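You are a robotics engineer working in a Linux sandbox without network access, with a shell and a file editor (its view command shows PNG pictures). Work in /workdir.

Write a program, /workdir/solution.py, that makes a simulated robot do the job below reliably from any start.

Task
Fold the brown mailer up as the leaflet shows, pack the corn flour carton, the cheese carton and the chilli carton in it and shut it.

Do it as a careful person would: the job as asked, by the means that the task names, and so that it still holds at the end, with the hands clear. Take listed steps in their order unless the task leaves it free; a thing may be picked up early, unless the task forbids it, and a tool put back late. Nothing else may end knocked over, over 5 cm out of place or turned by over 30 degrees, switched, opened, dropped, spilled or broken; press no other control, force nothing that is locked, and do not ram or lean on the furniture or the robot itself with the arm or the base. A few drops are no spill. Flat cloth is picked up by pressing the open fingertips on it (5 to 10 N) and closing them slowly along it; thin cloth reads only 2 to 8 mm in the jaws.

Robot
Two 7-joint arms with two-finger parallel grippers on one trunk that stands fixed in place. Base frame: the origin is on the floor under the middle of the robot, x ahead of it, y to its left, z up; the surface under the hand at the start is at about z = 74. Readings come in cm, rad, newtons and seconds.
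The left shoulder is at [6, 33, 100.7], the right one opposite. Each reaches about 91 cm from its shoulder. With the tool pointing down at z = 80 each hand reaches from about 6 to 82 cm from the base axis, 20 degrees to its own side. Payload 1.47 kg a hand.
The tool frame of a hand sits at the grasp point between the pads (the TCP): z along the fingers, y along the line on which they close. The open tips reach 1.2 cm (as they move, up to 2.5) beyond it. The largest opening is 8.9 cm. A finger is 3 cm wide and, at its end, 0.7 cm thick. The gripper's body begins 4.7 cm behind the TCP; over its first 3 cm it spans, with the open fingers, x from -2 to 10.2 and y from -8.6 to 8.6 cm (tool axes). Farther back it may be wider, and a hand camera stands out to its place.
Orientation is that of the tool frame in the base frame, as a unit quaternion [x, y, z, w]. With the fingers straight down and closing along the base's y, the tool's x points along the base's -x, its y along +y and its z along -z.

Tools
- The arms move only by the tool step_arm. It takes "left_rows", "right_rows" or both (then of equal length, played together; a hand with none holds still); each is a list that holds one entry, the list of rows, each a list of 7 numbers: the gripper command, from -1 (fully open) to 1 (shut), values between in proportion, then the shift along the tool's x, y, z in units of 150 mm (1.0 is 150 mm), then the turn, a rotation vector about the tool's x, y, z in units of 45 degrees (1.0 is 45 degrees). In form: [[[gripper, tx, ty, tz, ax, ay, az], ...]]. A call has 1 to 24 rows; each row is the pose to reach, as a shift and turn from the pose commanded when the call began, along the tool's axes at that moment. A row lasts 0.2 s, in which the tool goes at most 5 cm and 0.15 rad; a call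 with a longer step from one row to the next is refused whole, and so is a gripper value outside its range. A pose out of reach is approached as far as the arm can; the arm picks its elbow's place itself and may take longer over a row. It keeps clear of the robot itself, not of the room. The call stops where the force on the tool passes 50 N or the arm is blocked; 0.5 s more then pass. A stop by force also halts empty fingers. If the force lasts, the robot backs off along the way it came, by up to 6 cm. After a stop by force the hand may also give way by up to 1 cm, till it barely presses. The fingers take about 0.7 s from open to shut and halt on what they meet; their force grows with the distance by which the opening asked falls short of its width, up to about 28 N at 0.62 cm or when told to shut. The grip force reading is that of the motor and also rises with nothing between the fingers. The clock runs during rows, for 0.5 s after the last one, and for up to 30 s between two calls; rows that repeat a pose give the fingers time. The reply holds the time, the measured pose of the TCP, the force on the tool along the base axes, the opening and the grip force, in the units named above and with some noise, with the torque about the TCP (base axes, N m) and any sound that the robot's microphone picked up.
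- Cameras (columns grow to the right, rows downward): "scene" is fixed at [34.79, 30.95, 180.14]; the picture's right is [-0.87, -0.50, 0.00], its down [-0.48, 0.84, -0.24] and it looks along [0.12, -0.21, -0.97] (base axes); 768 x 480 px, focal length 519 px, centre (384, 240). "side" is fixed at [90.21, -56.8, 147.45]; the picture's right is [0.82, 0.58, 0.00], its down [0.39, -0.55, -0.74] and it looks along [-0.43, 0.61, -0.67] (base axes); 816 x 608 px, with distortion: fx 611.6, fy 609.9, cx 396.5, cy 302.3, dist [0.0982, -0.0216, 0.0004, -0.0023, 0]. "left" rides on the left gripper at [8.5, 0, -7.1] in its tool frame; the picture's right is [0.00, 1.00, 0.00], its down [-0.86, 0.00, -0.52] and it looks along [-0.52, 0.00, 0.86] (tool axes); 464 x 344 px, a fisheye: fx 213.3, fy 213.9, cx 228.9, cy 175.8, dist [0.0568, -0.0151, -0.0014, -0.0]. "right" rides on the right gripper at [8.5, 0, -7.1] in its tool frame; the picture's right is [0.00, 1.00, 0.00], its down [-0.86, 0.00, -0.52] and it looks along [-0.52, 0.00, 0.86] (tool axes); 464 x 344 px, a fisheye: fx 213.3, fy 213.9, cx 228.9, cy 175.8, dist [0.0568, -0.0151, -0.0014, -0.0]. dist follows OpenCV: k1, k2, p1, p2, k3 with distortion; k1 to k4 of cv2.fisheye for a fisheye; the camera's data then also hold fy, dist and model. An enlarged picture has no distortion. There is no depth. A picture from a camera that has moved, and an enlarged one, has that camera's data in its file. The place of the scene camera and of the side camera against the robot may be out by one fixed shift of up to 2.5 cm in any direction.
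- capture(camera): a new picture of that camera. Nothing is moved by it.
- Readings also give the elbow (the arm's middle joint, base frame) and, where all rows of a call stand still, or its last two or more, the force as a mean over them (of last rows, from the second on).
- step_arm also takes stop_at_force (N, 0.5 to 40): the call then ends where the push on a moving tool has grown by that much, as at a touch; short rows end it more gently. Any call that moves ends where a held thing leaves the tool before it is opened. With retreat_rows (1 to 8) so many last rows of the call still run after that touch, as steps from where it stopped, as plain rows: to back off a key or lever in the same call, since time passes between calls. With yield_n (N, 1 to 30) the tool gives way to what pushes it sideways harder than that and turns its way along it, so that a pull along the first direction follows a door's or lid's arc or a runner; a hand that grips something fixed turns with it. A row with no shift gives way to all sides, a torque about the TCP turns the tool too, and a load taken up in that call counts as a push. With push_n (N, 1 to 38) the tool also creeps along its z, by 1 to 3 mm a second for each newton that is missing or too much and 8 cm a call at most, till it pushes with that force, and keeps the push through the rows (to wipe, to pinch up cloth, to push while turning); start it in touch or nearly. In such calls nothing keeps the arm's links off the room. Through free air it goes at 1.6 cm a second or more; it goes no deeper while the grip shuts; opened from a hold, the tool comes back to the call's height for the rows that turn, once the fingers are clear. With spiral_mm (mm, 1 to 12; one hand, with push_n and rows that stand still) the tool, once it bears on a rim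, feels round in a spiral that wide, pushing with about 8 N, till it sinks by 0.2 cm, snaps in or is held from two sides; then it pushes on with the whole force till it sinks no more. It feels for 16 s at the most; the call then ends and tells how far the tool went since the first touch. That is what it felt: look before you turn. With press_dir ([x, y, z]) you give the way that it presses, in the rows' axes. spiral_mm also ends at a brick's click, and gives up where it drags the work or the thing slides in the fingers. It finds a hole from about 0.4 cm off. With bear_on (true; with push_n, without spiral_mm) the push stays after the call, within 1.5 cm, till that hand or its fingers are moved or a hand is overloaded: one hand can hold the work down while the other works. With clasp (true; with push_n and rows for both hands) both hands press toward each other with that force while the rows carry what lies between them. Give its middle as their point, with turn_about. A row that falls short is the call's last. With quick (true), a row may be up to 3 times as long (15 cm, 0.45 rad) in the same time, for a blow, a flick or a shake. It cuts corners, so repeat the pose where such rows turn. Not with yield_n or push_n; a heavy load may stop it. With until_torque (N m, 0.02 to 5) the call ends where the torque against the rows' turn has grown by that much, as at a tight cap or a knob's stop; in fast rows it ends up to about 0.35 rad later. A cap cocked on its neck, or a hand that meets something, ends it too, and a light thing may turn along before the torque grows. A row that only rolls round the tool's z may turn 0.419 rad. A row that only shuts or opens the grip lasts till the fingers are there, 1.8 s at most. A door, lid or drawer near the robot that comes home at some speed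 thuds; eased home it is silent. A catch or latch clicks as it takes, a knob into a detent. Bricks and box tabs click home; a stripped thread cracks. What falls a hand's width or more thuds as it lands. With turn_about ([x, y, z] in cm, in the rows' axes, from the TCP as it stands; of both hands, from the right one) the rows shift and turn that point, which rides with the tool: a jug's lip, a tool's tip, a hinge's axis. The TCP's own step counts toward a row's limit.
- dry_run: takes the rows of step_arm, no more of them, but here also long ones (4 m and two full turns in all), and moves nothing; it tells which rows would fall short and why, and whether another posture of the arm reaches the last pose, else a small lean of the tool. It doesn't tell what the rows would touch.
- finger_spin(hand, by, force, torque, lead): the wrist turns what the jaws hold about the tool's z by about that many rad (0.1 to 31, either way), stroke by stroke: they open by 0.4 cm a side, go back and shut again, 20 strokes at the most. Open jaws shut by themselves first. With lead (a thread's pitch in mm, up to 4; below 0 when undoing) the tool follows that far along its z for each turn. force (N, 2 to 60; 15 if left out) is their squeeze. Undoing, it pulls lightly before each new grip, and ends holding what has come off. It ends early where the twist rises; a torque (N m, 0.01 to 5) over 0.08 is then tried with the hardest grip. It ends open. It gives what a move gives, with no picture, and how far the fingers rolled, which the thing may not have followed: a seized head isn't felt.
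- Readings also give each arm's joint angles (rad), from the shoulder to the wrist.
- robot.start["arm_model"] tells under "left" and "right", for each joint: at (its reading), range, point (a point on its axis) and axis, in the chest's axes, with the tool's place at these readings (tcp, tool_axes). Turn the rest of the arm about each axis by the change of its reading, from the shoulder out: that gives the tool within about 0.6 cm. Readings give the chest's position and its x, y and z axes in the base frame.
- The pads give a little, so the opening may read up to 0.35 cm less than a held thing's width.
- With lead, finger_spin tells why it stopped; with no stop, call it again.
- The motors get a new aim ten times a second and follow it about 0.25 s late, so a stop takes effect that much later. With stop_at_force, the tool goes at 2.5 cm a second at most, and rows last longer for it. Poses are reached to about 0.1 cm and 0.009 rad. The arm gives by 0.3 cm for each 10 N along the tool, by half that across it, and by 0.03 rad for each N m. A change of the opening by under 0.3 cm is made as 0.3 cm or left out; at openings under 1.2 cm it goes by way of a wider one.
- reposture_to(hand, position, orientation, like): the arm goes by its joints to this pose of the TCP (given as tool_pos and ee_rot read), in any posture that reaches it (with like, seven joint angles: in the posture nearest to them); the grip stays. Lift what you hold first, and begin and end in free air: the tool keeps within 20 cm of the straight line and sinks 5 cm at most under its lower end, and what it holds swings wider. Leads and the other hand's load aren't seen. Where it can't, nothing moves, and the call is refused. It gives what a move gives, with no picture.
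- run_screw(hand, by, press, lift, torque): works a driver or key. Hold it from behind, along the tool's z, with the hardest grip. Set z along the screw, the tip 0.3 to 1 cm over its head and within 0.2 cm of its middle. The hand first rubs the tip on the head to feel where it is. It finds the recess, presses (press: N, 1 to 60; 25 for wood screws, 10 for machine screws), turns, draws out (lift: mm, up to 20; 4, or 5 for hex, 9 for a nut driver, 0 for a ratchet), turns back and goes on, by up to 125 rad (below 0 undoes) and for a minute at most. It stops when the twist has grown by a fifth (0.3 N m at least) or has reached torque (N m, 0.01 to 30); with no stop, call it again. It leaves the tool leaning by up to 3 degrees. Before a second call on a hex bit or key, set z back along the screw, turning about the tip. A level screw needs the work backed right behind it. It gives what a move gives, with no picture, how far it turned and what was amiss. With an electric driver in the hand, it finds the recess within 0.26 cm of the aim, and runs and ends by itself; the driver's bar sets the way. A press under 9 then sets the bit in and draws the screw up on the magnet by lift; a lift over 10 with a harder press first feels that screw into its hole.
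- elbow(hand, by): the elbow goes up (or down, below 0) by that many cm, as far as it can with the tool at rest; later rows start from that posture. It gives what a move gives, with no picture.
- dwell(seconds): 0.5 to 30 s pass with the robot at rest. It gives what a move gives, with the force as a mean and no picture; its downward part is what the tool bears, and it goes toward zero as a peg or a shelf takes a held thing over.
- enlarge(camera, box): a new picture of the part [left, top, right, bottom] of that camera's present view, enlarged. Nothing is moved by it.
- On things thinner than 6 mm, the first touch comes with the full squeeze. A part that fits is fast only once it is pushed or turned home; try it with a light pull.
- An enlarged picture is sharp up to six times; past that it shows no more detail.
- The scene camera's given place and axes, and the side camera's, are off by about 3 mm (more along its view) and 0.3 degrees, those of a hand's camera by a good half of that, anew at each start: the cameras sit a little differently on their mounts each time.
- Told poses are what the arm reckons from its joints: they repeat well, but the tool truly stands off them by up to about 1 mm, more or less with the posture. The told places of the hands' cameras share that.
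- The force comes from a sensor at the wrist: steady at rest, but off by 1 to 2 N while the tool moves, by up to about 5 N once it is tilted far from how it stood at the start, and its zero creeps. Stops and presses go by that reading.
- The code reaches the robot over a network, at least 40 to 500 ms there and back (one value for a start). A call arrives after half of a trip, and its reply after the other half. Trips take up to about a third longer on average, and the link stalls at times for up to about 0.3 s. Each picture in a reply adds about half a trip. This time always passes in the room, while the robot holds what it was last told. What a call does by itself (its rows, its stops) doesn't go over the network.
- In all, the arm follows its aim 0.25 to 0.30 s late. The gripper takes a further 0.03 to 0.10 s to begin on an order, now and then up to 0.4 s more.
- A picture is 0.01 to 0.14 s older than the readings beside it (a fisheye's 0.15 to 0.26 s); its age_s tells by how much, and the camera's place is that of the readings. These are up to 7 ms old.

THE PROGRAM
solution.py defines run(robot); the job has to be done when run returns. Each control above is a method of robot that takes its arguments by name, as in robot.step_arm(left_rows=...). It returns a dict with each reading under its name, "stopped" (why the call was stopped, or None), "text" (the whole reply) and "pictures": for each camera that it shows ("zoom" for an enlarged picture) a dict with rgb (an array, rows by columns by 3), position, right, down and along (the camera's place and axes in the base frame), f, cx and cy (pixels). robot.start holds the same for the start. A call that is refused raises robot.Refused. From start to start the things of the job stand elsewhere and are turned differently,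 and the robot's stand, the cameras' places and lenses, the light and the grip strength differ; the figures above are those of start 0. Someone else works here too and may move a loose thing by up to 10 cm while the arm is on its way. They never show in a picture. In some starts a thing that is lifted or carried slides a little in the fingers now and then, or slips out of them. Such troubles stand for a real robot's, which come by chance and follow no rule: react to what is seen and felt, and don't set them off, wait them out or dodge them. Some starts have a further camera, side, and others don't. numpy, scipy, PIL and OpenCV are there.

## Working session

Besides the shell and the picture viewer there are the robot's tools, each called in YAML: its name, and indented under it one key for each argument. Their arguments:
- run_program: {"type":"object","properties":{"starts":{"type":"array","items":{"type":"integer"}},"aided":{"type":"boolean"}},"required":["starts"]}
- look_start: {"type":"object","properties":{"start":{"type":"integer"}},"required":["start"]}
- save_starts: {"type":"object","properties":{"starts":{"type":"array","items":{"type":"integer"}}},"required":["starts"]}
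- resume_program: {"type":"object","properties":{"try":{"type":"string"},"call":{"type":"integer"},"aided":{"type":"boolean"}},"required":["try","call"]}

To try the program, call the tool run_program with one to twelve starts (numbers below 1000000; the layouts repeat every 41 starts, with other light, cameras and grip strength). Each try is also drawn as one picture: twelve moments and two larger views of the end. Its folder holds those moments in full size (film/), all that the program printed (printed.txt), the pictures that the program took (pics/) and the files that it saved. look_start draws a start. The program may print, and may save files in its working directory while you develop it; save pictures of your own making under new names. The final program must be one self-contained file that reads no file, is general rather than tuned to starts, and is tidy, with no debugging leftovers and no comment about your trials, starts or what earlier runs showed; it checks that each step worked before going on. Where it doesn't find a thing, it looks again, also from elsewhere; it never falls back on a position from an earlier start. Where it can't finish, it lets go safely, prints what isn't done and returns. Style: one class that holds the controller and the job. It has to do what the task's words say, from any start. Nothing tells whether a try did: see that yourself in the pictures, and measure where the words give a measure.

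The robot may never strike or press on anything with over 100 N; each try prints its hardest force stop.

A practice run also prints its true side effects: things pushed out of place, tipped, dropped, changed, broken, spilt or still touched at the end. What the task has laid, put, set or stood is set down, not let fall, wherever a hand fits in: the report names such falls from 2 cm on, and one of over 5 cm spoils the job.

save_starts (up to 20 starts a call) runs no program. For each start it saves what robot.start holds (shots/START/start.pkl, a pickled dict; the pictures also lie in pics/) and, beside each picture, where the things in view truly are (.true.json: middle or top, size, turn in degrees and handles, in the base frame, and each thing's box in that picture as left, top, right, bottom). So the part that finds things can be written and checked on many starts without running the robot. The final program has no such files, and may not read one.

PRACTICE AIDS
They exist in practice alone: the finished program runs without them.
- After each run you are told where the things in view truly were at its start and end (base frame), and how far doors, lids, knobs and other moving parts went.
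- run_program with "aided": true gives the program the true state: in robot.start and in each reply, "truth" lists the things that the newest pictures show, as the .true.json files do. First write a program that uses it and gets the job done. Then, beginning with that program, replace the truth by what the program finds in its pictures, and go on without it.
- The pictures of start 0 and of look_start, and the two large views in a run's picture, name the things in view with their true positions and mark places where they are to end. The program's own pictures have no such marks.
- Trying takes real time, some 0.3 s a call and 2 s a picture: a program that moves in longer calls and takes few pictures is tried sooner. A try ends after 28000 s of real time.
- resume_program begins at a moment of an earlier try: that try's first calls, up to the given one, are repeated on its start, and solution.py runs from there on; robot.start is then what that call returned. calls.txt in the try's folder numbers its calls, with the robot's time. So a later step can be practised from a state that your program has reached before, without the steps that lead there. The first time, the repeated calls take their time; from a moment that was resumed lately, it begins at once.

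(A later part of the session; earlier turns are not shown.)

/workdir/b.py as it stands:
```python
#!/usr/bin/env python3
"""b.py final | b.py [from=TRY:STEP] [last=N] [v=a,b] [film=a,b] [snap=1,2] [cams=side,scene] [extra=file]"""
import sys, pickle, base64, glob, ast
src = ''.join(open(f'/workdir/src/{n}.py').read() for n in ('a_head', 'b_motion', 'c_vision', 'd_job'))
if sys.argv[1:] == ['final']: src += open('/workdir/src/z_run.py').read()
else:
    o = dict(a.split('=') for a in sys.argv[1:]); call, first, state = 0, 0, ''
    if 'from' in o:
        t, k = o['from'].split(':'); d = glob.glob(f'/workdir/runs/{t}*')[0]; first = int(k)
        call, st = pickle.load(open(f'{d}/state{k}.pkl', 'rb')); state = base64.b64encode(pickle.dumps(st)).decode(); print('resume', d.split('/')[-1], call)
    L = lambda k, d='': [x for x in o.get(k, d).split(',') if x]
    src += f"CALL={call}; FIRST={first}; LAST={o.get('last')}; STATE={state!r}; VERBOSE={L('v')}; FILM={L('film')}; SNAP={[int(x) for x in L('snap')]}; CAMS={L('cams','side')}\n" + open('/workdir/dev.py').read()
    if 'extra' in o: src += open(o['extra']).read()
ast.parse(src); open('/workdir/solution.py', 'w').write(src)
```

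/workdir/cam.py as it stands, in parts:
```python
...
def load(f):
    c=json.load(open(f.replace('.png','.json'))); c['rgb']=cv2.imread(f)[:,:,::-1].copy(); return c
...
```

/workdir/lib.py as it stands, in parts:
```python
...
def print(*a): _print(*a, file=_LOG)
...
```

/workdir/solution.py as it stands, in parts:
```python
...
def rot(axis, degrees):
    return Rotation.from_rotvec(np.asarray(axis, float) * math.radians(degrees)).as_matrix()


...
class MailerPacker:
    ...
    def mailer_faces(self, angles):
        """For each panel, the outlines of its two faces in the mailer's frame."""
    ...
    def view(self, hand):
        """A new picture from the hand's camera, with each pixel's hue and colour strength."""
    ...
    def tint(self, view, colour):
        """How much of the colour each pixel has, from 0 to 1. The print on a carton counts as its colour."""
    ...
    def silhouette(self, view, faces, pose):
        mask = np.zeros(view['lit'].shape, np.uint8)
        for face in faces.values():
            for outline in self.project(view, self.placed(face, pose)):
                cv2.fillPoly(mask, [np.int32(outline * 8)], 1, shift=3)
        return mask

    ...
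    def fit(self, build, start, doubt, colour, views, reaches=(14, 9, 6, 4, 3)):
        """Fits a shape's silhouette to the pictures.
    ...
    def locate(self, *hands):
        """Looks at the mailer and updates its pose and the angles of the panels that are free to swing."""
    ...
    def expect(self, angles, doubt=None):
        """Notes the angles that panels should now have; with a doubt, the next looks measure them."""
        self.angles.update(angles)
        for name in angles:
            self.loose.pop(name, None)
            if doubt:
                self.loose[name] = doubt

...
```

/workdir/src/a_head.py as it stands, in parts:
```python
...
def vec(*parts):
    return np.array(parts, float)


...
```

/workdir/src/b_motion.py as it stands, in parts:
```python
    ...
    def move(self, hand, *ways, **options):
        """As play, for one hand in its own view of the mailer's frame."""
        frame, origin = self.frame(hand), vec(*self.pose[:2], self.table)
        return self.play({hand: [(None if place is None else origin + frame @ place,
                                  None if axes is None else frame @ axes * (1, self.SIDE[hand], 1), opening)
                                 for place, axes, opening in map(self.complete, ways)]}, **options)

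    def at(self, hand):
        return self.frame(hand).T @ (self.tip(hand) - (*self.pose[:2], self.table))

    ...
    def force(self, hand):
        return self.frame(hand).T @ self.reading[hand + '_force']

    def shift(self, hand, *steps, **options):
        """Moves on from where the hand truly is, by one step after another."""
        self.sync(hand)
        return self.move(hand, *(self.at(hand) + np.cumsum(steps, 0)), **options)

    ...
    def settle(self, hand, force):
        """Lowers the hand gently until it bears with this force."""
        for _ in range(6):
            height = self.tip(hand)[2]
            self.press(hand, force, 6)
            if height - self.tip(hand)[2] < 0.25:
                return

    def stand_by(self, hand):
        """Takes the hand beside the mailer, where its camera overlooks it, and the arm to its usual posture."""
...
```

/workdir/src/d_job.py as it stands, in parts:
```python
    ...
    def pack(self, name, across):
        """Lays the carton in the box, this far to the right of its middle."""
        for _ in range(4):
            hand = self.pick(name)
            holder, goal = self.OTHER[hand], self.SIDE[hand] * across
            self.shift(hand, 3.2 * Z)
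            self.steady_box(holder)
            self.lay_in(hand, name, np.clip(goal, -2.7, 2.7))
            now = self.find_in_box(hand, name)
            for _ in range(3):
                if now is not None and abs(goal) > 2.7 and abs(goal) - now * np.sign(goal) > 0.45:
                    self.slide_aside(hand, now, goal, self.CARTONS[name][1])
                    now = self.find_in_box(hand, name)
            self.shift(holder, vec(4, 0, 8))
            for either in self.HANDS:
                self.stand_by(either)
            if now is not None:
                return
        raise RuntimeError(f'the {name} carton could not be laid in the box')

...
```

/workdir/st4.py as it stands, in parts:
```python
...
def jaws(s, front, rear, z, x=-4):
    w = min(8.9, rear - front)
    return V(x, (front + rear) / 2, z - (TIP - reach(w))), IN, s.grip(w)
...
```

```bash
cd /workdir; cp bak/solution_099.py solution.py; cat src/c_vision.py; cat lk.py; for f in 283_right 285_left 291_right 304_left 312_left 320_right 326_left 338_left 348_left; do python3 -c "
import json; d=json.load(open('runs/099_start37/pics/$f.json')); print('$f', d.get('position'), list(d)[:14] if '$f'=='326_left' else '')"; done; grep -n "expect(" src/d_job.py
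```

```text
    # ---------------------------------------------------------------- shapes

    @staticmethod
    def dense(corners):
        """An outline with a point about every centimetre."""
        corners = np.asarray(corners, float)
        return np.concatenate([np.linspace(a, b, max(1, round(np.linalg.norm(b - a))), endpoint=False)
                               for a, b in zip(corners, np.roll(corners, -1, 0))])

    @staticmethod
    def grid(xs, ys, z):
        return np.stack(np.meshgrid(xs, ys, [z], indexing='ij'), -1)[:, :, 0]

    def cut_blank(self):
        panels = {}
        for name, (parent, crease, axis, half) in self.MIDDLE_PANELS.items():
            panels[name] = (parent, crease, axis, half + [(-x, y) for x, y in half[::-1]])
        for hand, side in self.SIDE.items():
            for name, (parent, crease, outline) in self.SIDE_PANELS.items():
                parent = parent if parent in self.MIDDLE_PANELS else f'{hand} {parent}'
                panels[f'{hand} {name}'] = (parent, (side * crease, 0), -side * Y, [(side * x, y) for x, y in outline])
        return {name: (parent, vec(*crease, 0), axis, self.dense([(x, y, 0) for x, y in outline]))
                for name, (parent, crease, axis, outline) in panels.items()}

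    def mailer_faces(self, angles):
        """For each panel, the outlines of its two faces in the mailer's frame."""
        frames, faces = {None: (np.eye(3), self.HALF_CARD * Z)}, {}
        for name, (parent, crease, axis, outline) in self.panels.items():
            turn, shift = frames[parent]
            own = turn @ rot(axis, angles[name])
            frames[name] = own, shift + (turn - own) @ crease
            faces[name] = np.stack([(outline + k * self.HALF_CARD * Z) @ own.T + frames[name][1] for k in (-1, 1)])
        return faces

    def carton_faces(self, name):
        length, width, height = self.CARTONS[name]
        foot = vec((1, 1, 0), (-1, 1, 0), (-1, -1, 0), (1, -1, 0)) * (length / 2, width / 2, 0)
        sides = [[a, b, b + height * Z, a + height * Z] for a, b in zip(foot, np.roll(foot, 1, 0))]
        return {k: np.stack([self.dense(corners)] * 2) for k, corners in enumerate([foot + height * Z] + sides)}

    def placed(self, points, pose):
        return points @ rot(Z, pose[2]).T + (pose[0], pose[1], self.table)

    # ---------------------------------------------------------------- seeing

    def view(self, hand):
        """A new picture from the hand's camera, with each pixel's hue and colour strength."""
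        view = dict(self.robot.capture(camera=hand)['pictures'][hand])
        rgb = cv2.GaussianBlur(view['rgb'].astype(np.float32), (0, 0), 0.7)
        log = np.log(rgb + 6)
        chroma = log[..., :2] - log[..., 1:]
        view['lit'] = rgb.max(2) > 42
        view['lit'][int(0.88 * len(rgb)):] = False
        if hand not in self.grey:
            grey = vec(-0.03, 0.04)
            for radius in (0.18, 0.12, 0.08, 0.06):
                grey = np.median(chroma[view['lit'] & (np.linalg.norm(chroma - grey, axis=2) < radius)], 0)
            self.grey[hand] = grey
        a, b = np.moveaxis(chroma - self.grey[hand], 2, 0)
        view['hue'], view['strength'] = np.degrees(np.arctan2(b, a)), np.hypot(a, b)
        return view

    def tint(self, view, colour):
        """How much of the colour each pixel has, from 0 to 1. The print on a carton counts as its colour."""
        hue, spread, low, high = self.COLOURS[colour]
        near = np.clip((spread + 3 - abs(wrap(view['hue'] - hue))) / 6, 0, 1)
        tint = np.float32(near * np.clip((view['strength'] - low) / (high - low), 0, 1) * view['lit'])
        if colour not in self.CARTONS:
            return tint
        solid = np.zeros_like(tint)
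        for rim in cv2.findContours(np.uint8(tint > 0.5), cv2.RETR_EXTERNAL, cv2.CHAIN_APPROX_SIMPLE)[0]:
            hull = cv2.convexHull(rim)
            if cv2.contourArea(rim) > 0.6 * cv2.contourArea(hull):
                cv2.fillConvexPoly(solid, hull, 1)
        return np.maximum(tint, cv2.erode(solid, np.ones((3, 3))))

    @staticmethod
    def project(view, points):
        rays = (points - view['position']) @ np.column_stack([view['right'], view['down'], view['along']])
        radius = np.hypot(rays[..., 0], rays[..., 1]) + 1e-9
        angle = np.minimum(np.arctan2(radius, rays[..., 2]), 1.6)
        scale = angle * np.polyval([*view['dist'][::-1], 1], angle * angle) / radius
        return rays[..., :2] * scale[..., None] * (view['f'], view['fy']) + (view['cx'], view['cy'])

    @staticmethod
    def sample(image, pixels):
        flat = np.float32(pixels).reshape(-1, pixels.shape[-2], 2)
        return cv2.remap(np.float32(image), flat, None, cv2.INTER_LINEAR).reshape(pixels.shape[:-1])

    def silhouette(self, view, faces, pose):
        mask = np.zeros(view['lit'].shape, np.uint8)
        for face in faces.values():
            for outline in self.project(view, self.placed(face, pose)):
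                cv2.fillPoly(mask, [np.int32(outline * 8)], 1, shift=3)
        return mask

    def search(self, faces, colour, views, guess, spans, steps):
        """The pose within spans of the guess at which the shape best covers the colour."""
        rims = [face.mean(0) for face in faces.values()]
        inner = np.concatenate([rim.mean(0) + k * (rim - rim.mean(0)) for rim in rims for k in (0.5, 0.85)])
        plan = np.zeros((160, 160), np.uint8)
        for rim in rims:
            cv2.fillPoly(plan, [np.int32(rim[:, :2] * 2 + 80.5)], 1)
        ring = np.argwhere(cv2.dilate(plan, np.ones((13, 13))) > cv2.dilate(plan, np.ones((7, 7))))
        outer = np.column_stack([(ring[:, ::-1] - 80) / 2, np.zeros(len(ring))])
        inner, outer = (points[np.linspace(0, len(points) - 1, 70).astype(int)] for points in (inner, outer))
        xs, ys, yaws = (at + np.arange(-span, span + 1e-6, step) for at, span, step in zip(guess, spans, steps))
        shifts = self.grid(xs, ys, 0).reshape(-1, 1, 3)
        scores = np.zeros((len(yaws), len(shifts)))
        for view in views:
            hidden = self.sample(self.silhouette(view, faces, guess), self.project(view, self.placed(outer, guess)))
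            weights = np.concatenate([np.ones(len(inner)), hidden - 1]) / len(inner)
            tint = self.tint(view, colour)
            for k, yaw in enumerate(yaws):
                points = self.placed(np.concatenate([inner, outer]), (0, 0, yaw)) + shifts
                scores[k] += self.sample(tint, self.project(view, points)) @ weights
        k, at = np.unravel_index(scores.argmax(), scores.shape)
        return vec(*shifts[at, 0, :2], yaws[k]), scores.max()

    def match_rim(self, view, tint, faces, pose, reach):
        """Points of the shape's silhouette: their indices, normals, offsets to the seen rim and its clarity."""
        mask = self.silhouette(view, faces, pose)
        outlines = [self.project(view, self.placed(face, pose)) for face in faces.values()]
        pixels = np.concatenate(outlines, 1)
        along = np.concatenate([np.roll(o[0], -1, 0) - np.roll(o[0], 1, 0) for o in outlines])
        normals = along[:, ::-1] * (1, -1) / (np.linalg.norm(along, axis=1, keepdims=True) + 1e-9)
        normals = np.concatenate([normals, -normals])
        index = np.tile(np.arange(len(along)), 2)
        layer = (pixels[:, index] * normals).sum(2).argmax(0)
        pixels = pixels[layer, index]
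        covered = self.sample(mask, pixels[:, None] + normals[:, None] * vec(-3, 2, 5)[:, None])
        steps = np.arange(-reach - 4, reach + 5)
        lines = pixels[:, None] + normals[:, None] * steps[:, None]
        lit = self.sample(view['lit'], lines)
        keep = (covered[:, 0] > 0.5) & (covered[:, 1:].max(1) < 0.2) & (lit[:, reach + 1:reach + 8].min(1) > 0.9)
        if not keep.any():
            return np.zeros(0, int), np.zeros(0, int), np.zeros((0, 2)), np.zeros(0), np.zeros(0)
        drop = cv2.filter2D(self.sample(tint, lines[keep]), -1, vec(1, 1, 1, 0, -1, -1, -1)[None] / 3)
        drop *= cv2.erode(lit[keep], np.ones((1, 7)))
        best = 4 + (drop * np.exp(-0.3 * (steps / reach) ** 2))[:, 4:-4].argmax(1)
        before, clarity, after = (drop[np.arange(len(best)), best + k] for k in (-1, 0, 1))
        offset = steps[best] + np.clip((after - before) / (2 * (2 * clarity - before - after) + 1e-6), -1, 1)
        return layer[keep], index[keep], normals[keep], offset, clarity

    def fit(self, build, start, doubt, colour, views, reaches=(14, 9, 6, 4, 3)):
        """Fits a shape's silhouette to the pictures.

        The first three values are its pose and build() makes its faces from the others. Returns the
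        values and the share of the silhouette in view that lies on a rim of the colour.
        """
        def points(values):
            return self.placed(np.concatenate(list(build(values[3:]).values()), 1), values)

        values, doubt = np.array(start, float), np.asarray(doubt, float)
        tints = [self.tint(view, colour) for view in views]
        for reach in reaches:
            trials = np.stack([points(values + 0.1 * step) for step in [0 * values, *np.eye(len(values))]])
            slopes, offsets, clear = [], [], []
            for view, tint in zip(views, tints):
                layer, index, normals, offset, clarity = self.match_rim(view, tint, build(values[3:]), values, reach)
                across = (self.project(view, trials[:, layer, index]) * normals).sum(2)
                slopes.append((across[1:] - across[0]).T / 0.1)
                offsets.append(offset)
                clear.append(clarity > 0.35)
            slopes, offsets, clear = (np.concatenate(part) for part in (slopes, offsets, clear))
            change = np.zeros(len(values))
            for _ in range(6):
                weights = clear / (1 + ((offsets - slopes @ change) / max(1, reach / 3)) ** 2)
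                normal = slopes.T @ (slopes * weights[:, None]) / 4 + np.diag(doubt ** -2)
                change = np.linalg.solve(normal, slopes.T @ (offsets * weights) / 4 + (start - values) / doubt ** 2)
            values += change
        on_rim = clear & (abs(offsets - slopes @ change) < 2)
        return values, on_rim.sum() / max(len(on_rim), 20)

    def find_edge(self, views):
        """How far ahead the table begins."""
        xs = np.arange(14, 56, 0.25)
        grid = self.grid(xs, np.arange(-44, 45, 2.0), self.table)
        rise = np.zeros(len(xs) - 8)
        for view in views:
            pixels = self.project(view, grid)
            top = self.sample(np.maximum(view['lit'] & (view['strength'] < 0.13), self.tint(view, 'card')), pixels)
            seen = self.sample(view['lit'], pixels) > 0.9
            rise += ((top[8:] - top[:-8]) * seen[8:] * seen[:-8]).sum(1)
        return xs[4 + np.convolve(rise, np.ones(7), 'same').argmax()]

#!/usr/bin/env python3
"""lk.py RUN: side wall forces, compact"""
import sys,glob,re
for d in sorted(glob.glob(f'runs/{sys.argv[1]}*')):
    o=[]; last=None
    for l in open(d+'/full.txt'):
        n=re.search(r' (lock_side|seat_tabs|squeeze_side):', l)
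        if not n: continue
        h=re.search(r'\| ([lr])\d',l)[1]
        m=re.search(h+r':\[\s*(\S+)\s+(\S+)\s+(\S+)\s*\] F\[\s*(\S+)\s+(\S+)\s+(\S+)\s*\] w(\S+)',l)
        if (h,n[1])!=last: o.append(f' {h.upper()}-{n[1][:4]}:'); last=(h,n[1])
        f={'spread_sides':f'{-float(m[4]):.0f}N/','squeeze_side':f'{float(m[6]):.0f}N/' if float(m[6])>6 else ''}.get(n[1],'')
        if float(m[7])<2.4 or '*' in l or n[1]=='spread_sides': o.append(f+f"{float(m[7]):.2f}"+('*'*l.count('click'))+('STOP' if 'limit' in l else ''))
    print(d[5:],*o)
283_right [35.97, -29.87, 105.5] 
285_left [43.2, 30.5, 97.1] 
291_right [35.96, -29.86, 105.5] 
304_left [36.21, -1.19, 95.13] 
312_left [36.49, -1.71, 95.31] 
320_right [29.29, -35.44, 96.96] 
326_left [33.95, 22.4, 105.66] ['position', 'right', 'down', 'along', 'f', 'cx', 'cy', 'fy', 'dist', 'model', 'age_s']
338_left [33.93, 22.38, 105.65] 
348_left [33.65, 21.48, 105.62] 
67:    def expect(self, angles, doubt=None):
291:                self.expect({'back': 90, 'lid': 0}, 4)
296:            self.expect({'back': 6}, 8)
360:        self.expect({'front': 32}, 10)
366:        self.expect({'back': 39}, 10)
389:        self.expect({'front': 71}, 10)
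414:        self.expect({'back': 73}, 10)
440:        self.expect({f'{hand} {wall} ear': 85})
442:            self.expect({wall: min(self.angles[wall], 57)}, 8)
473:        self.expect({'back': 71}, 8)
486:                self.expect({'front': 90 - lean})
523:            self.expect({f'{hand} outer': 50}, 10)
526:                self.expect({f'{hand} outer': self.angles[f'{hand} outer']})
537:        self.expect({'front': 72}, 8)
612:                self.expect({f'{hand} {panel}': 90 for panel in ('outer', 'top', 'inner', 'front ear', 'back ear')})
613:                self.expect({'front': 90, 'back': 89})
633:        self.expect({f'{hand} outer': 35}, 10)
637:            self.expect({f'{hand} outer': 10}, 10)
675:        self.expect({'tuck': 65}, 10)
693:        self.expect({f'{hand} wing': 88}, 8)
740:        self.expect({'lid': 90}, 15)
741:        self.expect({'tuck': 90, 'left wing': 90, 'right wing': 90})
```

```bash
cd /workdir; cat > o37.py <<'E'
import json, sys, importlib.util, numpy as np, cv2
from PIL import Image
np.set_printoptions(precision=2, suppress=True)
spec = importlib.util.spec_from_file_location('s', sys.argv[1] if len(sys.argv) > 1 else 'solution.py'); S = importlib.util.module_from_spec(spec); spec.loader.exec_module(S)
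D = 'runs/099_start37/pics/'
def pic(f):
    d = json.load(open(D + f + '.json')); d = {k: np.array(v) if isinstance(v, list) else v for k, v in d.items()}; d['rgb'] = np.array(Image.open(D + f + '.png').convert('RGB')); return d
class R:
    start = {f'{h}_{k}': v for h in ('left', 'right') for k, v in (('tool_pos', [0, 0, 0]), ('ee_rot', [0, 1, 0, 0]), ('width', 0))}
    def capture(s, camera): return {'pictures': {camera: pic(s.f)}}
r = R(); s = S.MailerPacker(r)
import glob, os
for h in ('left', 'right'):
    r.f = os.path.basename(sorted(glob.glob(D + f'*_{h}.png'))[1])[:-4]; s.view(h); print(r.f, s.grey)
for h in s.HANDS: s.expect({f'{h} {p}': 90 for p in ('outer', 'top', 'inner', 'front ear', 'back ear')})
s.expect({'front': 90, 'back': 89})
def implied(f):
    v = pic(f); h = f.split('_')[1]; y = v['right']; yaw = np.degrees(np.arctan2(-y[1], -y[0]))
    return (v['position'] - S.rot(S.Z, yaw) @ np.array([26 * s.SIDE[h], -3 - 8.5, 0]))[:2], yaw
if __name__ == '__main__':
    tiles = []
    for f in ('283_right', '291_right', '326_left', '338_left', '348_left'):
        r.f = f; h = f.split('_')[1]; print(f, 'prior', implied(f))
        for p in ((46.2, -4.5, -87), (46.5, -6.1, -86), (*implied(f)[0], implied(f)[1])):
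            s.pose = np.array(p); fit = s.fit; out = []
            s.fit = lambda *a, **k: out.append(fit(*a, **k)) or out[-1]
            s.locate(h); del s.fit; print('   from', np.array(p), '->', [(o[0], round(o[1], 2)) for o in out])
        v = s.views[0]; im = cv2.resize(v['rgb'], None, fx=3, fy=3); t = cv2.cvtColor(cv2.resize(np.uint8(s.tint(v, 'card') * 255), None, fx=3, fy=3), cv2.COLOR_GRAY2RGB)
        for p, c in ((s.pose, (255, 0, 0)), ((46.2, -4.5, -87), (0, 255, 0))):
            m = cv2.resize(s.silhouette(v, s.mailer_faces(s.angles), p), None, fx=3, fy=3)
            for i in (im, t): cv2.drawContours(i, cv2.findContours(m, cv2.RETR_EXTERNAL, cv2.CHAIN_APPROX_NONE)[0], -1, c, 1)
        if h == 'left': tiles.append(np.vstack([im[240:900, :560], t[240:900, :560]]))
    Image.fromarray(np.hstack(tiles)).save('v/o37.png')
E
python3 o37.py; ls runs/099_start37/pics | head -12
```

```text
002_left {'left': array([0.02, 0.06], dtype=float32)}
003_right {'left': array([0.02, 0.06], dtype=float32), 'right': array([-0.02,  0.05], dtype=float32)}
283_right prior (array([46.29, -3.38]), np.float64(-87.43230000170345))
   from [ 46.2  -4.5 -87. ] -> [(array([ 46.19,  -3.67, -87.99]), np.float64(0.97))]
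   from [ 46.5  -6.1 -86. ] -> [(array([ 46.19,  -3.67, -87.96]), np.float64(0.97))]
   from [ 46.29  -3.38 -87.43] -> [(array([ 46.19,  -3.67, -87.98]), np.float64(0.97))]
291_right prior (array([46.28, -3.37]), np.float64(-87.41512882593432))
   from [ 46.2  -4.5 -87. ] -> [(array([ 46.18,  -3.66, -87.98]), np.float64(0.97))]
   from [ 46.5  -6.1 -86. ] -> [(array([ 46.18,  -3.66, -87.97]), np.float64(0.98))]
   from [ 46.28  -3.37 -87.42] -> [(array([ 46.18,  -3.66, -87.98]), np.float64(0.97))]
326_left prior (array([46.2 , -3.25]), np.float64(-88.32676958253465))
   from [ 46.2  -4.5 -87. ] -> [(array([ 46.27,  -3.26, -88.08]), np.float64(0.98))]
   from [ 46.5  -6.1 -86. ] -> [(array([ 46.27,  -3.26, -88.08]), np.float64(0.98))]
   from [ 46.2   -3.25 -88.33] -> [(array([ 46.26,  -3.26, -88.09]), np.float64(0.98))]
338_left prior (array([46.37, -3.18]), np.float64(-87.91389500685227))
   from [ 46.2  -4.5 -87. ] -> [(array([ 46.3 ,  -4.08, -87.25]), np.float64(0.98))]
   from [ 46.5  -6.1 -86. ] -> [(array([ 46.31,  -4.08, -87.25]), np.float64(0.98))]
   from [ 46.37  -3.18 -87.91] -> [(array([ 46.3 ,  -4.08, -87.27]), np.float64(0.98))]
348_left prior (array([46.33, -3.97]), np.float64(-87.38052602691148))
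   from [ 46.2  -4.5 -87. ] -> [(array([ 46.39,  -4.93, -86.87]), np.float64(0.98))]
   from [ 46.5  -6.1 -86. ] -> [(array([ 46.39,  -4.94, -86.86]), np.float64(0.98))]
   from [ 46.33  -3.97 -87.38] -> [(array([ 46.39,  -4.94, -86.86]), np.float64(0.98))]
000_left.json
000_left.png
000_right.json
000_right.png
000_scene.json
000_scene.png
000_side.json
000_side.png
002_left.json
002_left.png
003_right.json
003_right.png
```

View /workdir/v/o37.png

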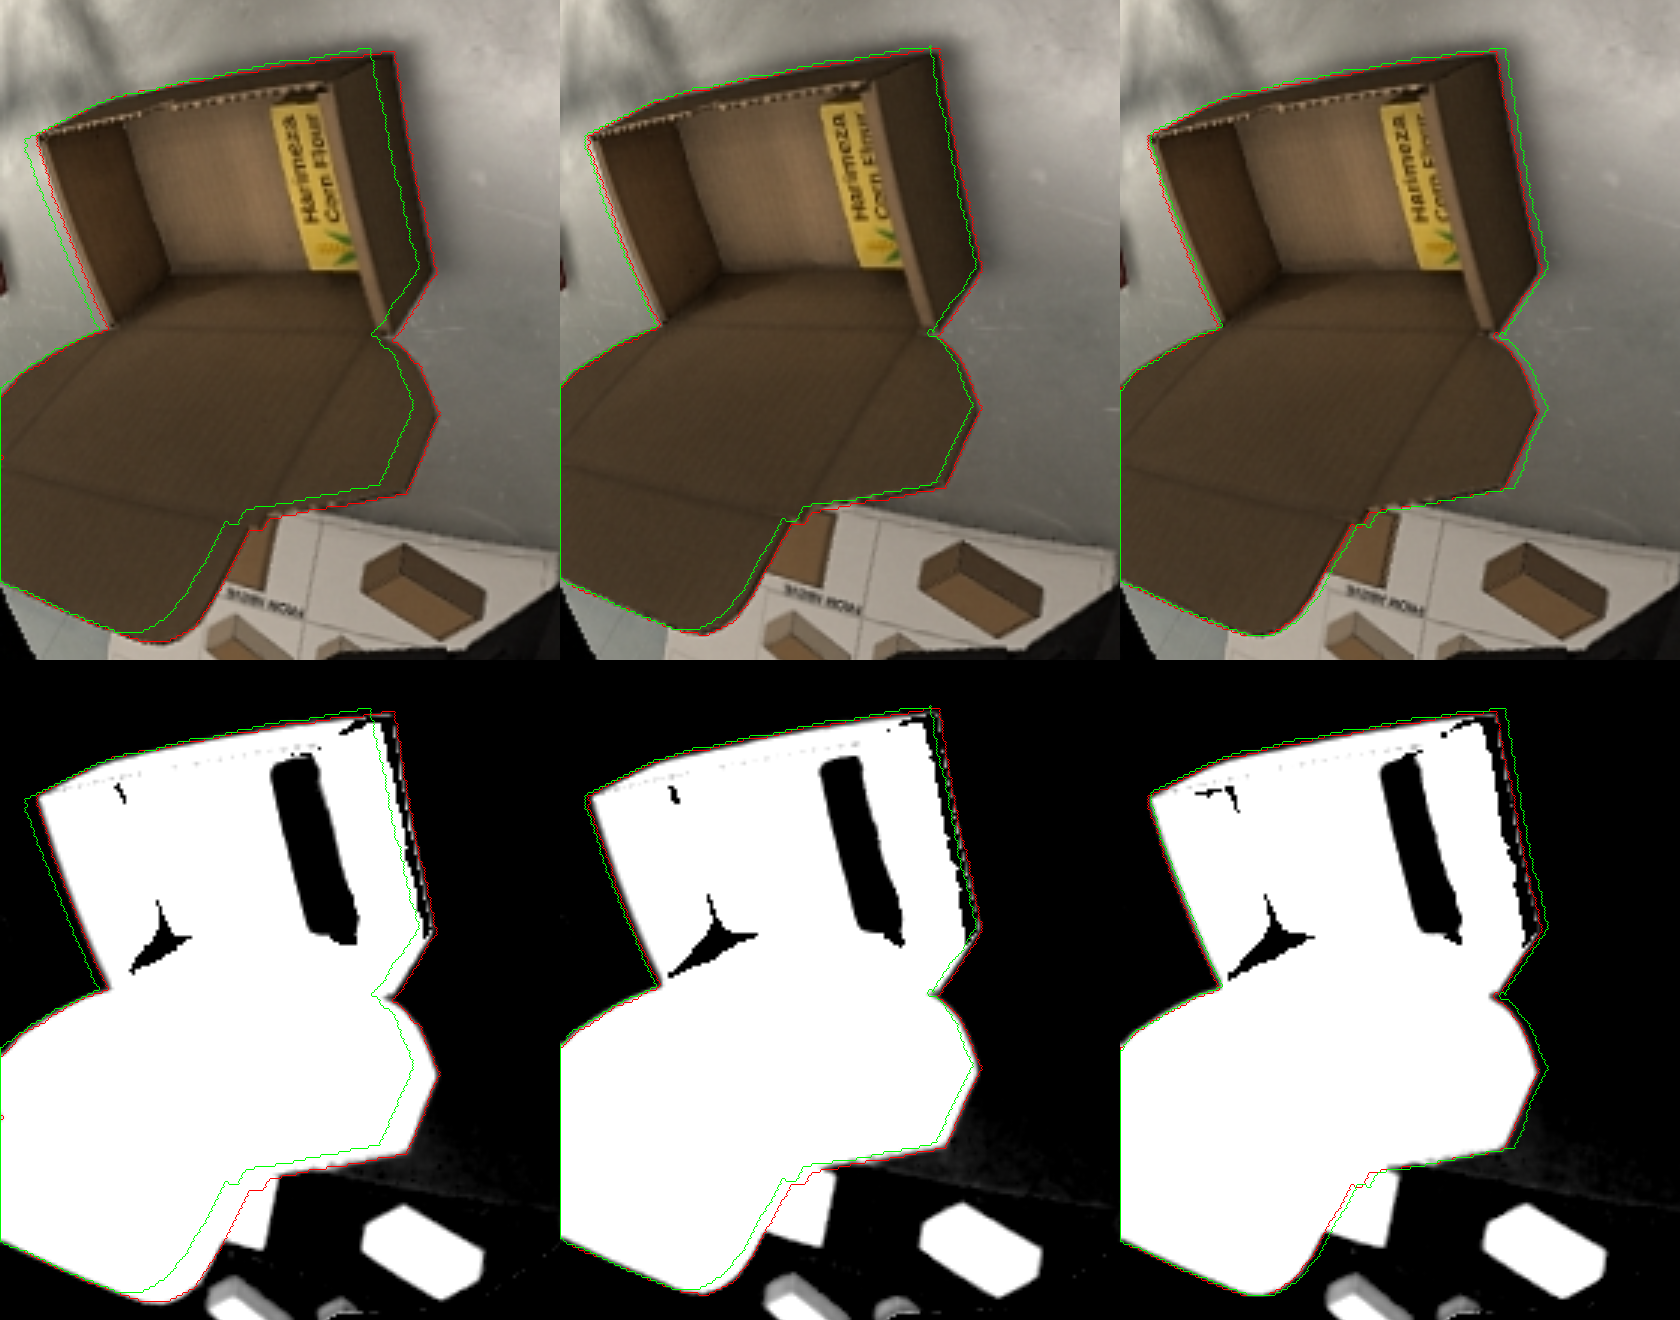

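```bash
cd /workdir; sed -n 1,37p src/d_job.py; sed -n 208,262p src/d_job.py; grep -n "steady_box" src/d_job.py; sed -n 655,760p src/d_job.py; cat src/z_run.py
cat src/a_head.py src/b_motion.py src/c_vision.py src/d_job.py > solution.py; cat >> solution.py <<'E'

def run(robot):
    np.set_printoptions(precision=2, suppress=True)
    s = MailerPacker(robot); h = 'left'; s.jaws['left'] = 0
    def true():
        m = [t for t in robot.capture(camera='left')['truth'] if t['name'] == 'brown mailer'][0]
        return vec(*m['centre'][:2], m['yaw'])
    for x in (9.6, 9.3, 9.0, 8.7, 8.4, 9.9, 10.2):
        s.pose = true()
        s.move(h, (vec(15, -1.5, 13), rot(Y, 45) @ s.ACROSS, 0), vec(x, -1.5, 7.8))
        s.settle(h, 10)
        line = (x, s.pose, s.at(h), s.force(h))
        s.shift(h, vec(4, 0, 8)); s.stand_by(h)
        print(*line)
    print(true())
E
```

```text
    # ---------------------------------------------------------------- finding the things

    def upright(self, hand, inward=0.0):
        """Fingers down in the base frame, the camera turned inward from the robot's side."""
        return rot(Z, -self.SIDE[hand] * inward) @ np.diag([-1.0, 1, -1])

    def overview(self, x, y):
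        self.play({hand: [(vec(x, -side * y, self.table + 27), self.upright(hand), 0)]
                   for hand, side in self.SIDE.items()}, hold=1)
        return [self.view(hand) for hand in self.HANDS]

    def survey(self):
        for hand in self.HANDS:
            self.untwist(hand)
        views = []
        for x, y in ((35, 22), (50, 34), (45, 14)):
            views += self.overview(x, y)
            self.edge = self.edge or self.find_edge(views)
            faces = self.mailer_faces(self.angles)
            guess, _ = self.search(faces, 'card', views, (self.edge + 18, 4, 0), (20, 28, 180), (2, 2, 6))
            self.pose, share = self.fit(lambda _: faces, guess, (3, 3, 8), 'card', views)
            if all([share > 0.6] + [self.find_carton(name, views) for name in self.CARTONS]):
                return
        raise RuntimeError('the mailer and the three cartons were not all found')

    def find_carton(self, name, views, near=None, span=14):
        faces = self.carton_faces(name)
        guess, spans = ((self.edge + 28, 2, 0), (26, 58, 80)) if near is None else ((*near[:2], 0), (span, span, 80))
        guess, _ = self.search(faces, name, views, guess, spans, (2, 2, 20))
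        guess, score = self.search(faces, name, views, guess, (2, 2, 20), (0.5, 0.5, 10))
        pose, share = max((self.fit(lambda _: faces, guess + (0, 0, turn), (3, 3, 20), name, views, (8, 6, 4, 3))
                           for turn in (0, 45, 90, 135)), key=lambda found: found[1])
        found = score > 0.2 and share > 0.45
        if found:
            self.cartons[name] = pose
        return found

        raise RuntimeError('the box could not be steadied')

    def lay_in(self, hand, name, x):
        """Carries the carton low over the table, lifts it over the wall and lowers it until it bears."""
        before, over = vec(17, -0.6, 8.5), vec(x, -0.6, 8.5)
        self.move(hand, (vec(21, -0.6, 3.9), rot(X, self.LEAN) @ self.ACROSS), speed=14)
        if self.holds(hand, name):
            self.move(hand, before, over, speed=14)
        if self.holds(hand, name):
            self.move(hand, over - 5.2 * Z, stop_at_force=4)
            self.settle(hand, 5)
            if self.at(hand)[2] > 2 and self.holds(hand, name):
                self.move(hand, over, before, vec(26, -0.6, 2.5), speed=14)
                self.settle(hand, 5)
        self.cartons[name] = vec(*self.tip(hand)[:2], self.pose[2] + 90)
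        self.set_jaws(hand, self.CARTONS[name][1] + 0.6)

    def find_in_box(self, hand, name):
        """Where the carton lies across the box, or None if it is not in it."""
        length, width, height = self.CARTONS[name]
        self.move(hand, self.at(hand) * (1, 0, 0) + 13 * Z, (None, None, 0), hold=2)
        self.locate(hand)
        view, xs = self.views[0], np.arange(-10, 10.01, 0.1)
        floor = self.grid(xs * self.SIDE[hand], np.arange(-5.5, 6.01, 0.1), height + 0.3)
        cover = self.sample(self.tint(view, name), self.project(view, self.placed(floor, self.pose))).sum(1)
        area = np.convolve(cover, np.ones(int(5 * width) * 2 + 1), 'same') / 100
        return xs[area.argmax()] if area.max() > 0.3 * length * width else None

    def slide_aside(self, hand, now, goal, width):
        """Pushes the carton toward a side wall with the back of a finger."""
        way = np.sign(goal)
        behind = np.clip(now - way * (width / 2 + 1.9), -6, 6)
        self.move(hand, vec(behind, -0.2, 9), vec(behind, -0.2, 2.6))
        self.settle(hand, 5)
        self.shift(hand, 0.5 * Z, (goal - way * (width / 2 + 1.4) - behind) * X, speed=6)
        self.shift(hand, vec(-0.5 * way, -0.5, 3))

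    # ---------------------------------------------------------------- sliding the blank

    def slide_blank(self, goal):
        """Slides and turns the blank on the table under both hands' fingertips, stroke by stroke."""
        for _ in range(12):
            self.locate(*self.HANDS)
            turn = wrap(goal[2] - self.pose[2])
            travel = self.placed(self.BLANK_MIDDLE, goal) - self.placed(self.BLANK_MIDDLE, self.pose)
            if abs(turn) < 3 and np.linalg.norm(travel) < 1.2:
                return
            turn = 0 if abs(turn) > 40 and np.linalg.norm(travel) > 6 else np.clip(1.1 * turn, -44, 44)
            pivot, middle = self.placed(1.5 * Y, self.pose), self.placed(self.BLANK_MIDDLE, self.pose)
            starts = {hand: (pivot - rot(Z, -turn / 2) @ Y * 11 * side, rot(Z, -turn / 2) @ self.upright(hand, 24))
                      for hand, side in self.SIDE.items()}
            self.play({hand: [(place + 16 * Z, axes, self.OPEN), place - 0.3 * Z] for hand, (place, axes) in starts.items()})
            self.play({hand: [None] for hand in self.HANDS}, hold=6, push_n=10)
            self.play({hand: [(middle + rot(Z, k * turn) @ (self.tip(hand) - middle) + 1.1 * k * travel,
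                               rot(Z, k * turn) @ self.axes[hand]) for k in np.linspace(0.25, 1, 4)]
184:            self.steady_box(holder)
198:    def steady_box(self, hand):
        """The crease between lid and tuck; the lid's angle is 0 upright and 90 shut."""
        return vec(0, 6.4, 6.67) + rot(X, lid) @ Z * 12.43

    def crease_tuck(self, hand):
        """Pinches the tuck and turns it far over, while the lid leans back to spare the wrist."""
        slanted = rot(Y, 55) @ self.ALONG

        def pose(tuck, lid=0.0, gap=0.0):
            turn = rot(X, tuck + lid)
            return self.lid_corner(lid) + 5 * X + turn @ (3.2 * Z - gap * slanted[:, 2]), turn @ slanted

        lid = self.angles['lid']
        self.move(hand, vec(24, -2, 28), (*pose(0, lid, 9), 6), pose(0, lid))
        self.move(hand, (*pose(0), 0), hold=4)
        if not self.pinches_card(hand):
            raise RuntimeError('the tuck could not be gripped')
        self.move(hand, *[pose(a, ramp(a, (50, 128), (0, -30))) for a in np.linspace(0, 128, 16)], speed=12, hold=1)
        self.move(hand, *[pose(a, ramp(a, (70, 128), (4, -30))) for a in np.linspace(128, 70, 7)], (None, None, 3), hold=2)
        self.move(hand, pose(70, 0, 7))
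        self.stand_by(hand)
        self.expect({'tuck': 65}, 10)

    def crease_wing(self, hand):
        """Folds the wing nearly flat on the lid between the jaws, so that it springs back to a right angle."""
        axes = rot(Y, 72) @ self.ALONG

        def pose(angle, gap=0.0):
            cos, sin = math.cos(math.radians(angle)), math.sin(math.radians(angle))
            contact = vec(9.68, 6.4, 12.9) + 4.1 * vec(cos, -sin, 0) + (0.15 + gap) * vec(sin, cos, 0)
            contact += vec(0.5 * sin, 0.65 * np.clip(4 * cos, 0, 1), 0)
            opening = max(0, 6.55 + ramp(angle, (90, 150), (0.6, 0)) - contact[1])
            return contact + Y * opening / 2 + axes[:, 2] * self.shortening(opening), axes, opening

        place = pose(-12, 0.8)[0]
        self.move(hand, (place + vec(10, 0, 6), axes, 0), place)
        self.move(hand, *map(pose, np.linspace(-12, 165, 17)), speed=8, hold=3)
        self.move(hand, *map(pose, np.linspace(155, 75, 6)), pose(75)[0] + vec(9, 0, 3), speed=10)
        self.stand_by(hand)
        self.expect({f'{hand} wing': 88}, 8)

    def crease_flaps(self):
        for hand in ('right', 'left'):
            holder = self.OTHER[hand]
            self.pinch_front(holder)
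            self.locate(hand)
            if hand == 'right':
                self.crease_tuck(hand)
            self.crease_wing(hand)
            self.let_go_wall(holder)
            self.stand_by(holder)

    def corner_pose(self, lid, tuck, radius, slack=0.0, opening=None):
        """Jaws astride the lid's corner: one fingertip on the lid, the other at this radius on the tuck."""
        tilt = max(0, lid - 43)
        rear, slope = math.radians(lid - tilt), math.radians(lid - tilt + tuck - 90)
        depth = radius * math.sin(slope) - 0.15 * math.cos(slope)
        back = max(depth, 0) * math.tan(rear) + 0.15 / math.cos(rear) + slack
        opening = opening or back + radius * math.cos(slope) + 0.15 * math.sin(slope)
        place = self.lid_corner(lid) + rot(X, tilt) @ vec(0, back - opening / 2, -depth - self.shortening(opening))
        return place, rot(X, tilt) @ self.ALONG, opening

    def shut(self, hand):
        """Carries the lid down by its corner with the tuck bent in, then presses it home."""
        def carried(lid, opening=None):
            stages = (6, 30, 45, 73)
            return self.corner_pose(lid, ramp(lid, stages, (92, 122, 125, 125)), ramp(lid, stages, (4.7, 4, 3.4, 3.1)),
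                                    opening=opening)

        def pushed(lid, tilt, radius):
            axes = rot(X, tilt) @ self.ALONG
            return vec(0, 6.4, 6.67) + rot(X, lid) @ vec(0, 0.15, radius) - axes @ self.far_pad(7.5, 0), axes

        self.locate(*self.HANDS)
        place, axes, opening = self.corner_pose(0, 62, 4.7, 1.8)
        self.move(hand, (vec(20, -3, 29), axes, opening), place + 6 * Z, place)
        self.move(hand, self.corner_pose(3, 78, 4.7, 0.8), self.corner_pose(6, 92, 4.7, 0.3), speed=5, hold=1)
        self.move(hand, *map(carried, np.linspace(10, 73, 15)), speed=6, hold=2)
        self.move(hand, carried(73, 6), carried(73, 7.5), speed=4, hold=1)
        self.move(hand, pushed(76, 20, 8.2), pushed(82, 8, 8.6), pushed(88, 3, 9), speed=5, hold=1)
        self.press(hand, 10, 8)
        if self.at(hand)[2] > 5.9:
            self.press(hand, 16, 8)
        home = self.at(hand)[2] < 5.9
        self.shift(hand, 12 * Z, speed=8)
        self.stand_by(hand)
        self.expect({'lid': 90}, 15)
        self.expect({'tuck': 90, 'left wing': 90, 'right wing': 90})
        self.locate(*self.HANDS)
        if not home or self.angles['lid'] < 82:
            raise RuntimeError('the lid does not stay shut')

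    # ---------------------------------------------------------------- the job

    def steps(self):
        return [
            ('finding the things', self.survey),
            ('putting the cartons aside', self.clear_table),
            ('turning the blank', lambda: self.slide_blank(self.blank_goal())),
            ('raising the lid', lambda: self.raise_lid('right')),
            ('creasing the front wall', lambda: self.start_front_crease('right')),
            ('folding the front wall', lambda: self.fold_front('right')),
            ('folding the back wall', lambda: self.fold_back('right')),
            ('folding the ears', lambda: self.fold_ears('right')),
            ('raising the side walls', lambda: self.raise_sides('left')),
            ('rolling the right side wall', lambda: self.first_side('right')),
            ('rolling the left side wall', lambda: self.second_side('left')),
def run(robot):
    MailerPacker(robot).work()
```

resume_program:
  try: "099_start37"
  call: 279
  aided: true

```text
start 37: the program ran to its end; ended at 618 s after 43 calls; force stops 0; side effects: tb cheese is still touched; picture: runs/101_start37/film.png
truly, at the start (base frame, cm): brown mailer middle [45.6, 1.9, 74.1], turned -93.0 degrees; corn flour carton middle [53.4, 30.9, 75.0], turned -159.0 degrees; brown mailer inside top [46.0, 1.9, 74.3], turned -93.0 degrees; cheese carton middle [39.7, -37.8, 74.9], turned -43.0 degrees; chilli carton middle [30.9, -22.0, 74.9], turned 14.0 degrees; brown mailer right inner wall middle [44.5, -19.3, 74.1], turned to 0.0 degrees (shut 90.0, open 0.0); brown mailer right wall top middle [44.7, -15.7, 74.1], turned to 0.0 degrees (shut 90.0, open 0.0); brown mailer right outer wall middle [44.9, -12.2, 74.1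], turned to 0.0 degrees (shut 90.0, open 0.0); brown mailer right back ear middle [54.4, -11.9, 74.1], turned to 0.0 degrees (shut 90.0, open 0.0); brown mailer left outer wall middle [46.4, 16.0, 74.1], turned to 0.0 degrees (shut 90.0, open 0.0); brown mailer left wall top middle [46.6, 19.6, 74.1], turned to 0.0 degrees (shut 90.0, open 0.0); brown mailer left front ear middle [36.8, 15.8, 74.1], turned to -0.0 degrees (shut 90.0, open 0.0); brown mailer left inner wall middle [46.8, 23.1, 74.1], turned to 0.0 degrees (shut 90.0, open 0.0); brown mailer left back ear middle [55.9, 14.8, 74.1], turned to 0.0 degrees (shut 90.0, open 0.0); brown mailer right lid wing middle [64.2, -11.2, 74.1], turned to 0.0 degrees (shut 90.0, open 0.0); brown mailer right front ear middle [35.4, -10.9, 74.1], turned to -0.0 degrees (shut 90.0, open 0.0)
truly, at the end (base frame, cm): brown mailer middle [46.0, -2.9, 74.1], turned -88.0 degrees; corn flour carton middle [45.9, 3.6, 75.3], turned -179.0 degrees; brown mailer inside top [46.4, -2.9, 74.3], turned -88.0 degrees; cheese carton middle [39.2, -39.1, 78.1], turned -20.0 degrees; chilli carton middle [51.3, -39.0, 74.9], turned -20.0 degrees; brown mailer left lid wing middle [52.3, 9.5, 87.0], turned to -0.5 degrees (shut 90.0, open 0.0); brown mailer left wall top middle [45.6, 7.6, 80.6], turned to 91.9 degrees (shut 90.0, open 0.0); brown mailer right front ear middle [42.7, -13.5, 77.3], turned to 89.6 degrees (shut 90.0, open 0.0); brown mailer left outer wall middle [45.6, 8.0, 77.4], turned to 89.6 degrees (shut 90.0, open 0.0); brown mailer left front ear middle [42.1, 7.5, 77.3], turned to 89.6 degrees (shut 90.0, open 0.0); brown mailer left inner wall middle [45.6, 7.3, 77.4], turned to 87.4 degrees (shut 90.0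, open 0.0); brown mailer right outer wall middle [46.3, -13.7, 77.4], turned to 89.6 degrees (shut 90.0, open 0.0); brown mailer right wall top middle [46.3, -13.4, 80.7], turned to 89.3 degrees (shut 90.0, open 0.0); brown mailer left back ear middle [49.2, 7.7, 77.3], turned to 89.6 degrees (shut 90.0, open 0.0); brown mailer right inner wall middle [46.3, -13.0, 77.5], turned to 90.1 degrees (shut 90.0, open 0.0); brown mailer tuck flap middle [52.9, -2.7, 96.0], turned to -0.0 degrees (shut 90.0, open 0.0)
truly, parts that move: brown mailer right inner wall turns from 90 (shut) to 0 (open) degrees: 0 at the start, -0.1 to 108.8 on the way, 90.1 at the end; brown mailer right wall top turns from 90 (shut) to 0 (open) degrees: 0 at the start, 0 to 94.5 on the way, 89.3 at the end; brown mailer right outer wall turns from 90 (shut) to 0 (open) degrees: 0 at the start, 0 to 95.1 on the way, 89.6 at the end; brown mailer right back ear turns from 90 (shut) to 0 (open) degrees: 0 at the start, -4.8 to 153.7 on the way, 89.6 at the end; brown mailer left outer wall turns from 90 (shut) to 0 (open) degrees: 0 at the start, 0 to 90.4 on the way, 89.6 at the end; brown mailer left wall top turns from 90 (shut) to 0 (open) degrees: 0 at the start, -0.1 to 99.3 on the way, 91.9 at the end; brown mailer left front ear turns from 90 (shut) to 0 (open) degrees: -0 at the start, -6.1 to 167.5 on the way, 89.6 at the end; brown mailer left inner wall turns from 90 (shut) to 0 (open) degrees: 0 at the start, 0 to 109.1 on the way, 87.4 at the end
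9.6 [ 46.2  -3.5 -88. ] [ 9.57 -1.45  7.  ] [-0.63 -1.92 10.2 ]
9.3 [ 46.1  -3.5 -88. ] [ 9.36 -1.53  6.92] [ 0.07 -2.   10.7 ]
9.0 [ 46.1  -3.4 -88. ] [ 8.94 -1.41  7.1 ] [-0.29 -0.41  8.2 ]
8.7 [ 46.1  -3.4 -88. ] [ 8.68 -1.56  7.09] [-0.36 -1.11  8.6 ]
8.4 [ 46.1  -3.4 -88. ] [ 8.31 -1.49  6.74] [-3.08 -0.51  9.4 ]
9.9 [ 46.   -3.1 -88. ] [ 9.74 -1.59  6.99] [-0.19 -0.41 10.  ]
10.2 [ 46.  -3. -88.] [10.09 -1.36  6.98] [-0.18 -0.71 10.2 ]
[ 46.   -2.9 -88. ]
```

```bash
cd /workdir; python3 - <<'E'
p='src/d_job.py'; t=open(p).read()
old='''        for _ in range(3):
            self.locate(hand)
            self.move(hand, (vec(15, -1.5, 13), rot(Y, 45) @ self.ACROSS, 0), vec(10.05, -1.5, 7.8))
'''
new='''        for x in (9.6, 9.1, 10):
            self.locate(hand)
            self.move(hand, (vec(15, -1.5, 13), rot(Y, 45) @ self.ACROSS, 0), vec(x, -1.5, 7.8))
'''
assert t.count(old)==1; open(p,'w').write(t.replace(old,new))
E
./b.py final; cp -r src bak/src102; diff solution.py bak/solution_099.py
```

```text
643c643
<         for x in (9.6, 9.1, 10):
---
>         for _ in range(3):
645c645
<             self.move(hand, (vec(15, -1.5, 13), rot(Y, 45) @ self.ACROSS, 0), vec(x, -1.5, 7.8))
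---
>             self.move(hand, (vec(15, -1.5, 13), rot(Y, 45) @ self.ACROSS, 0), vec(10.05, -1.5, 7.8))
```

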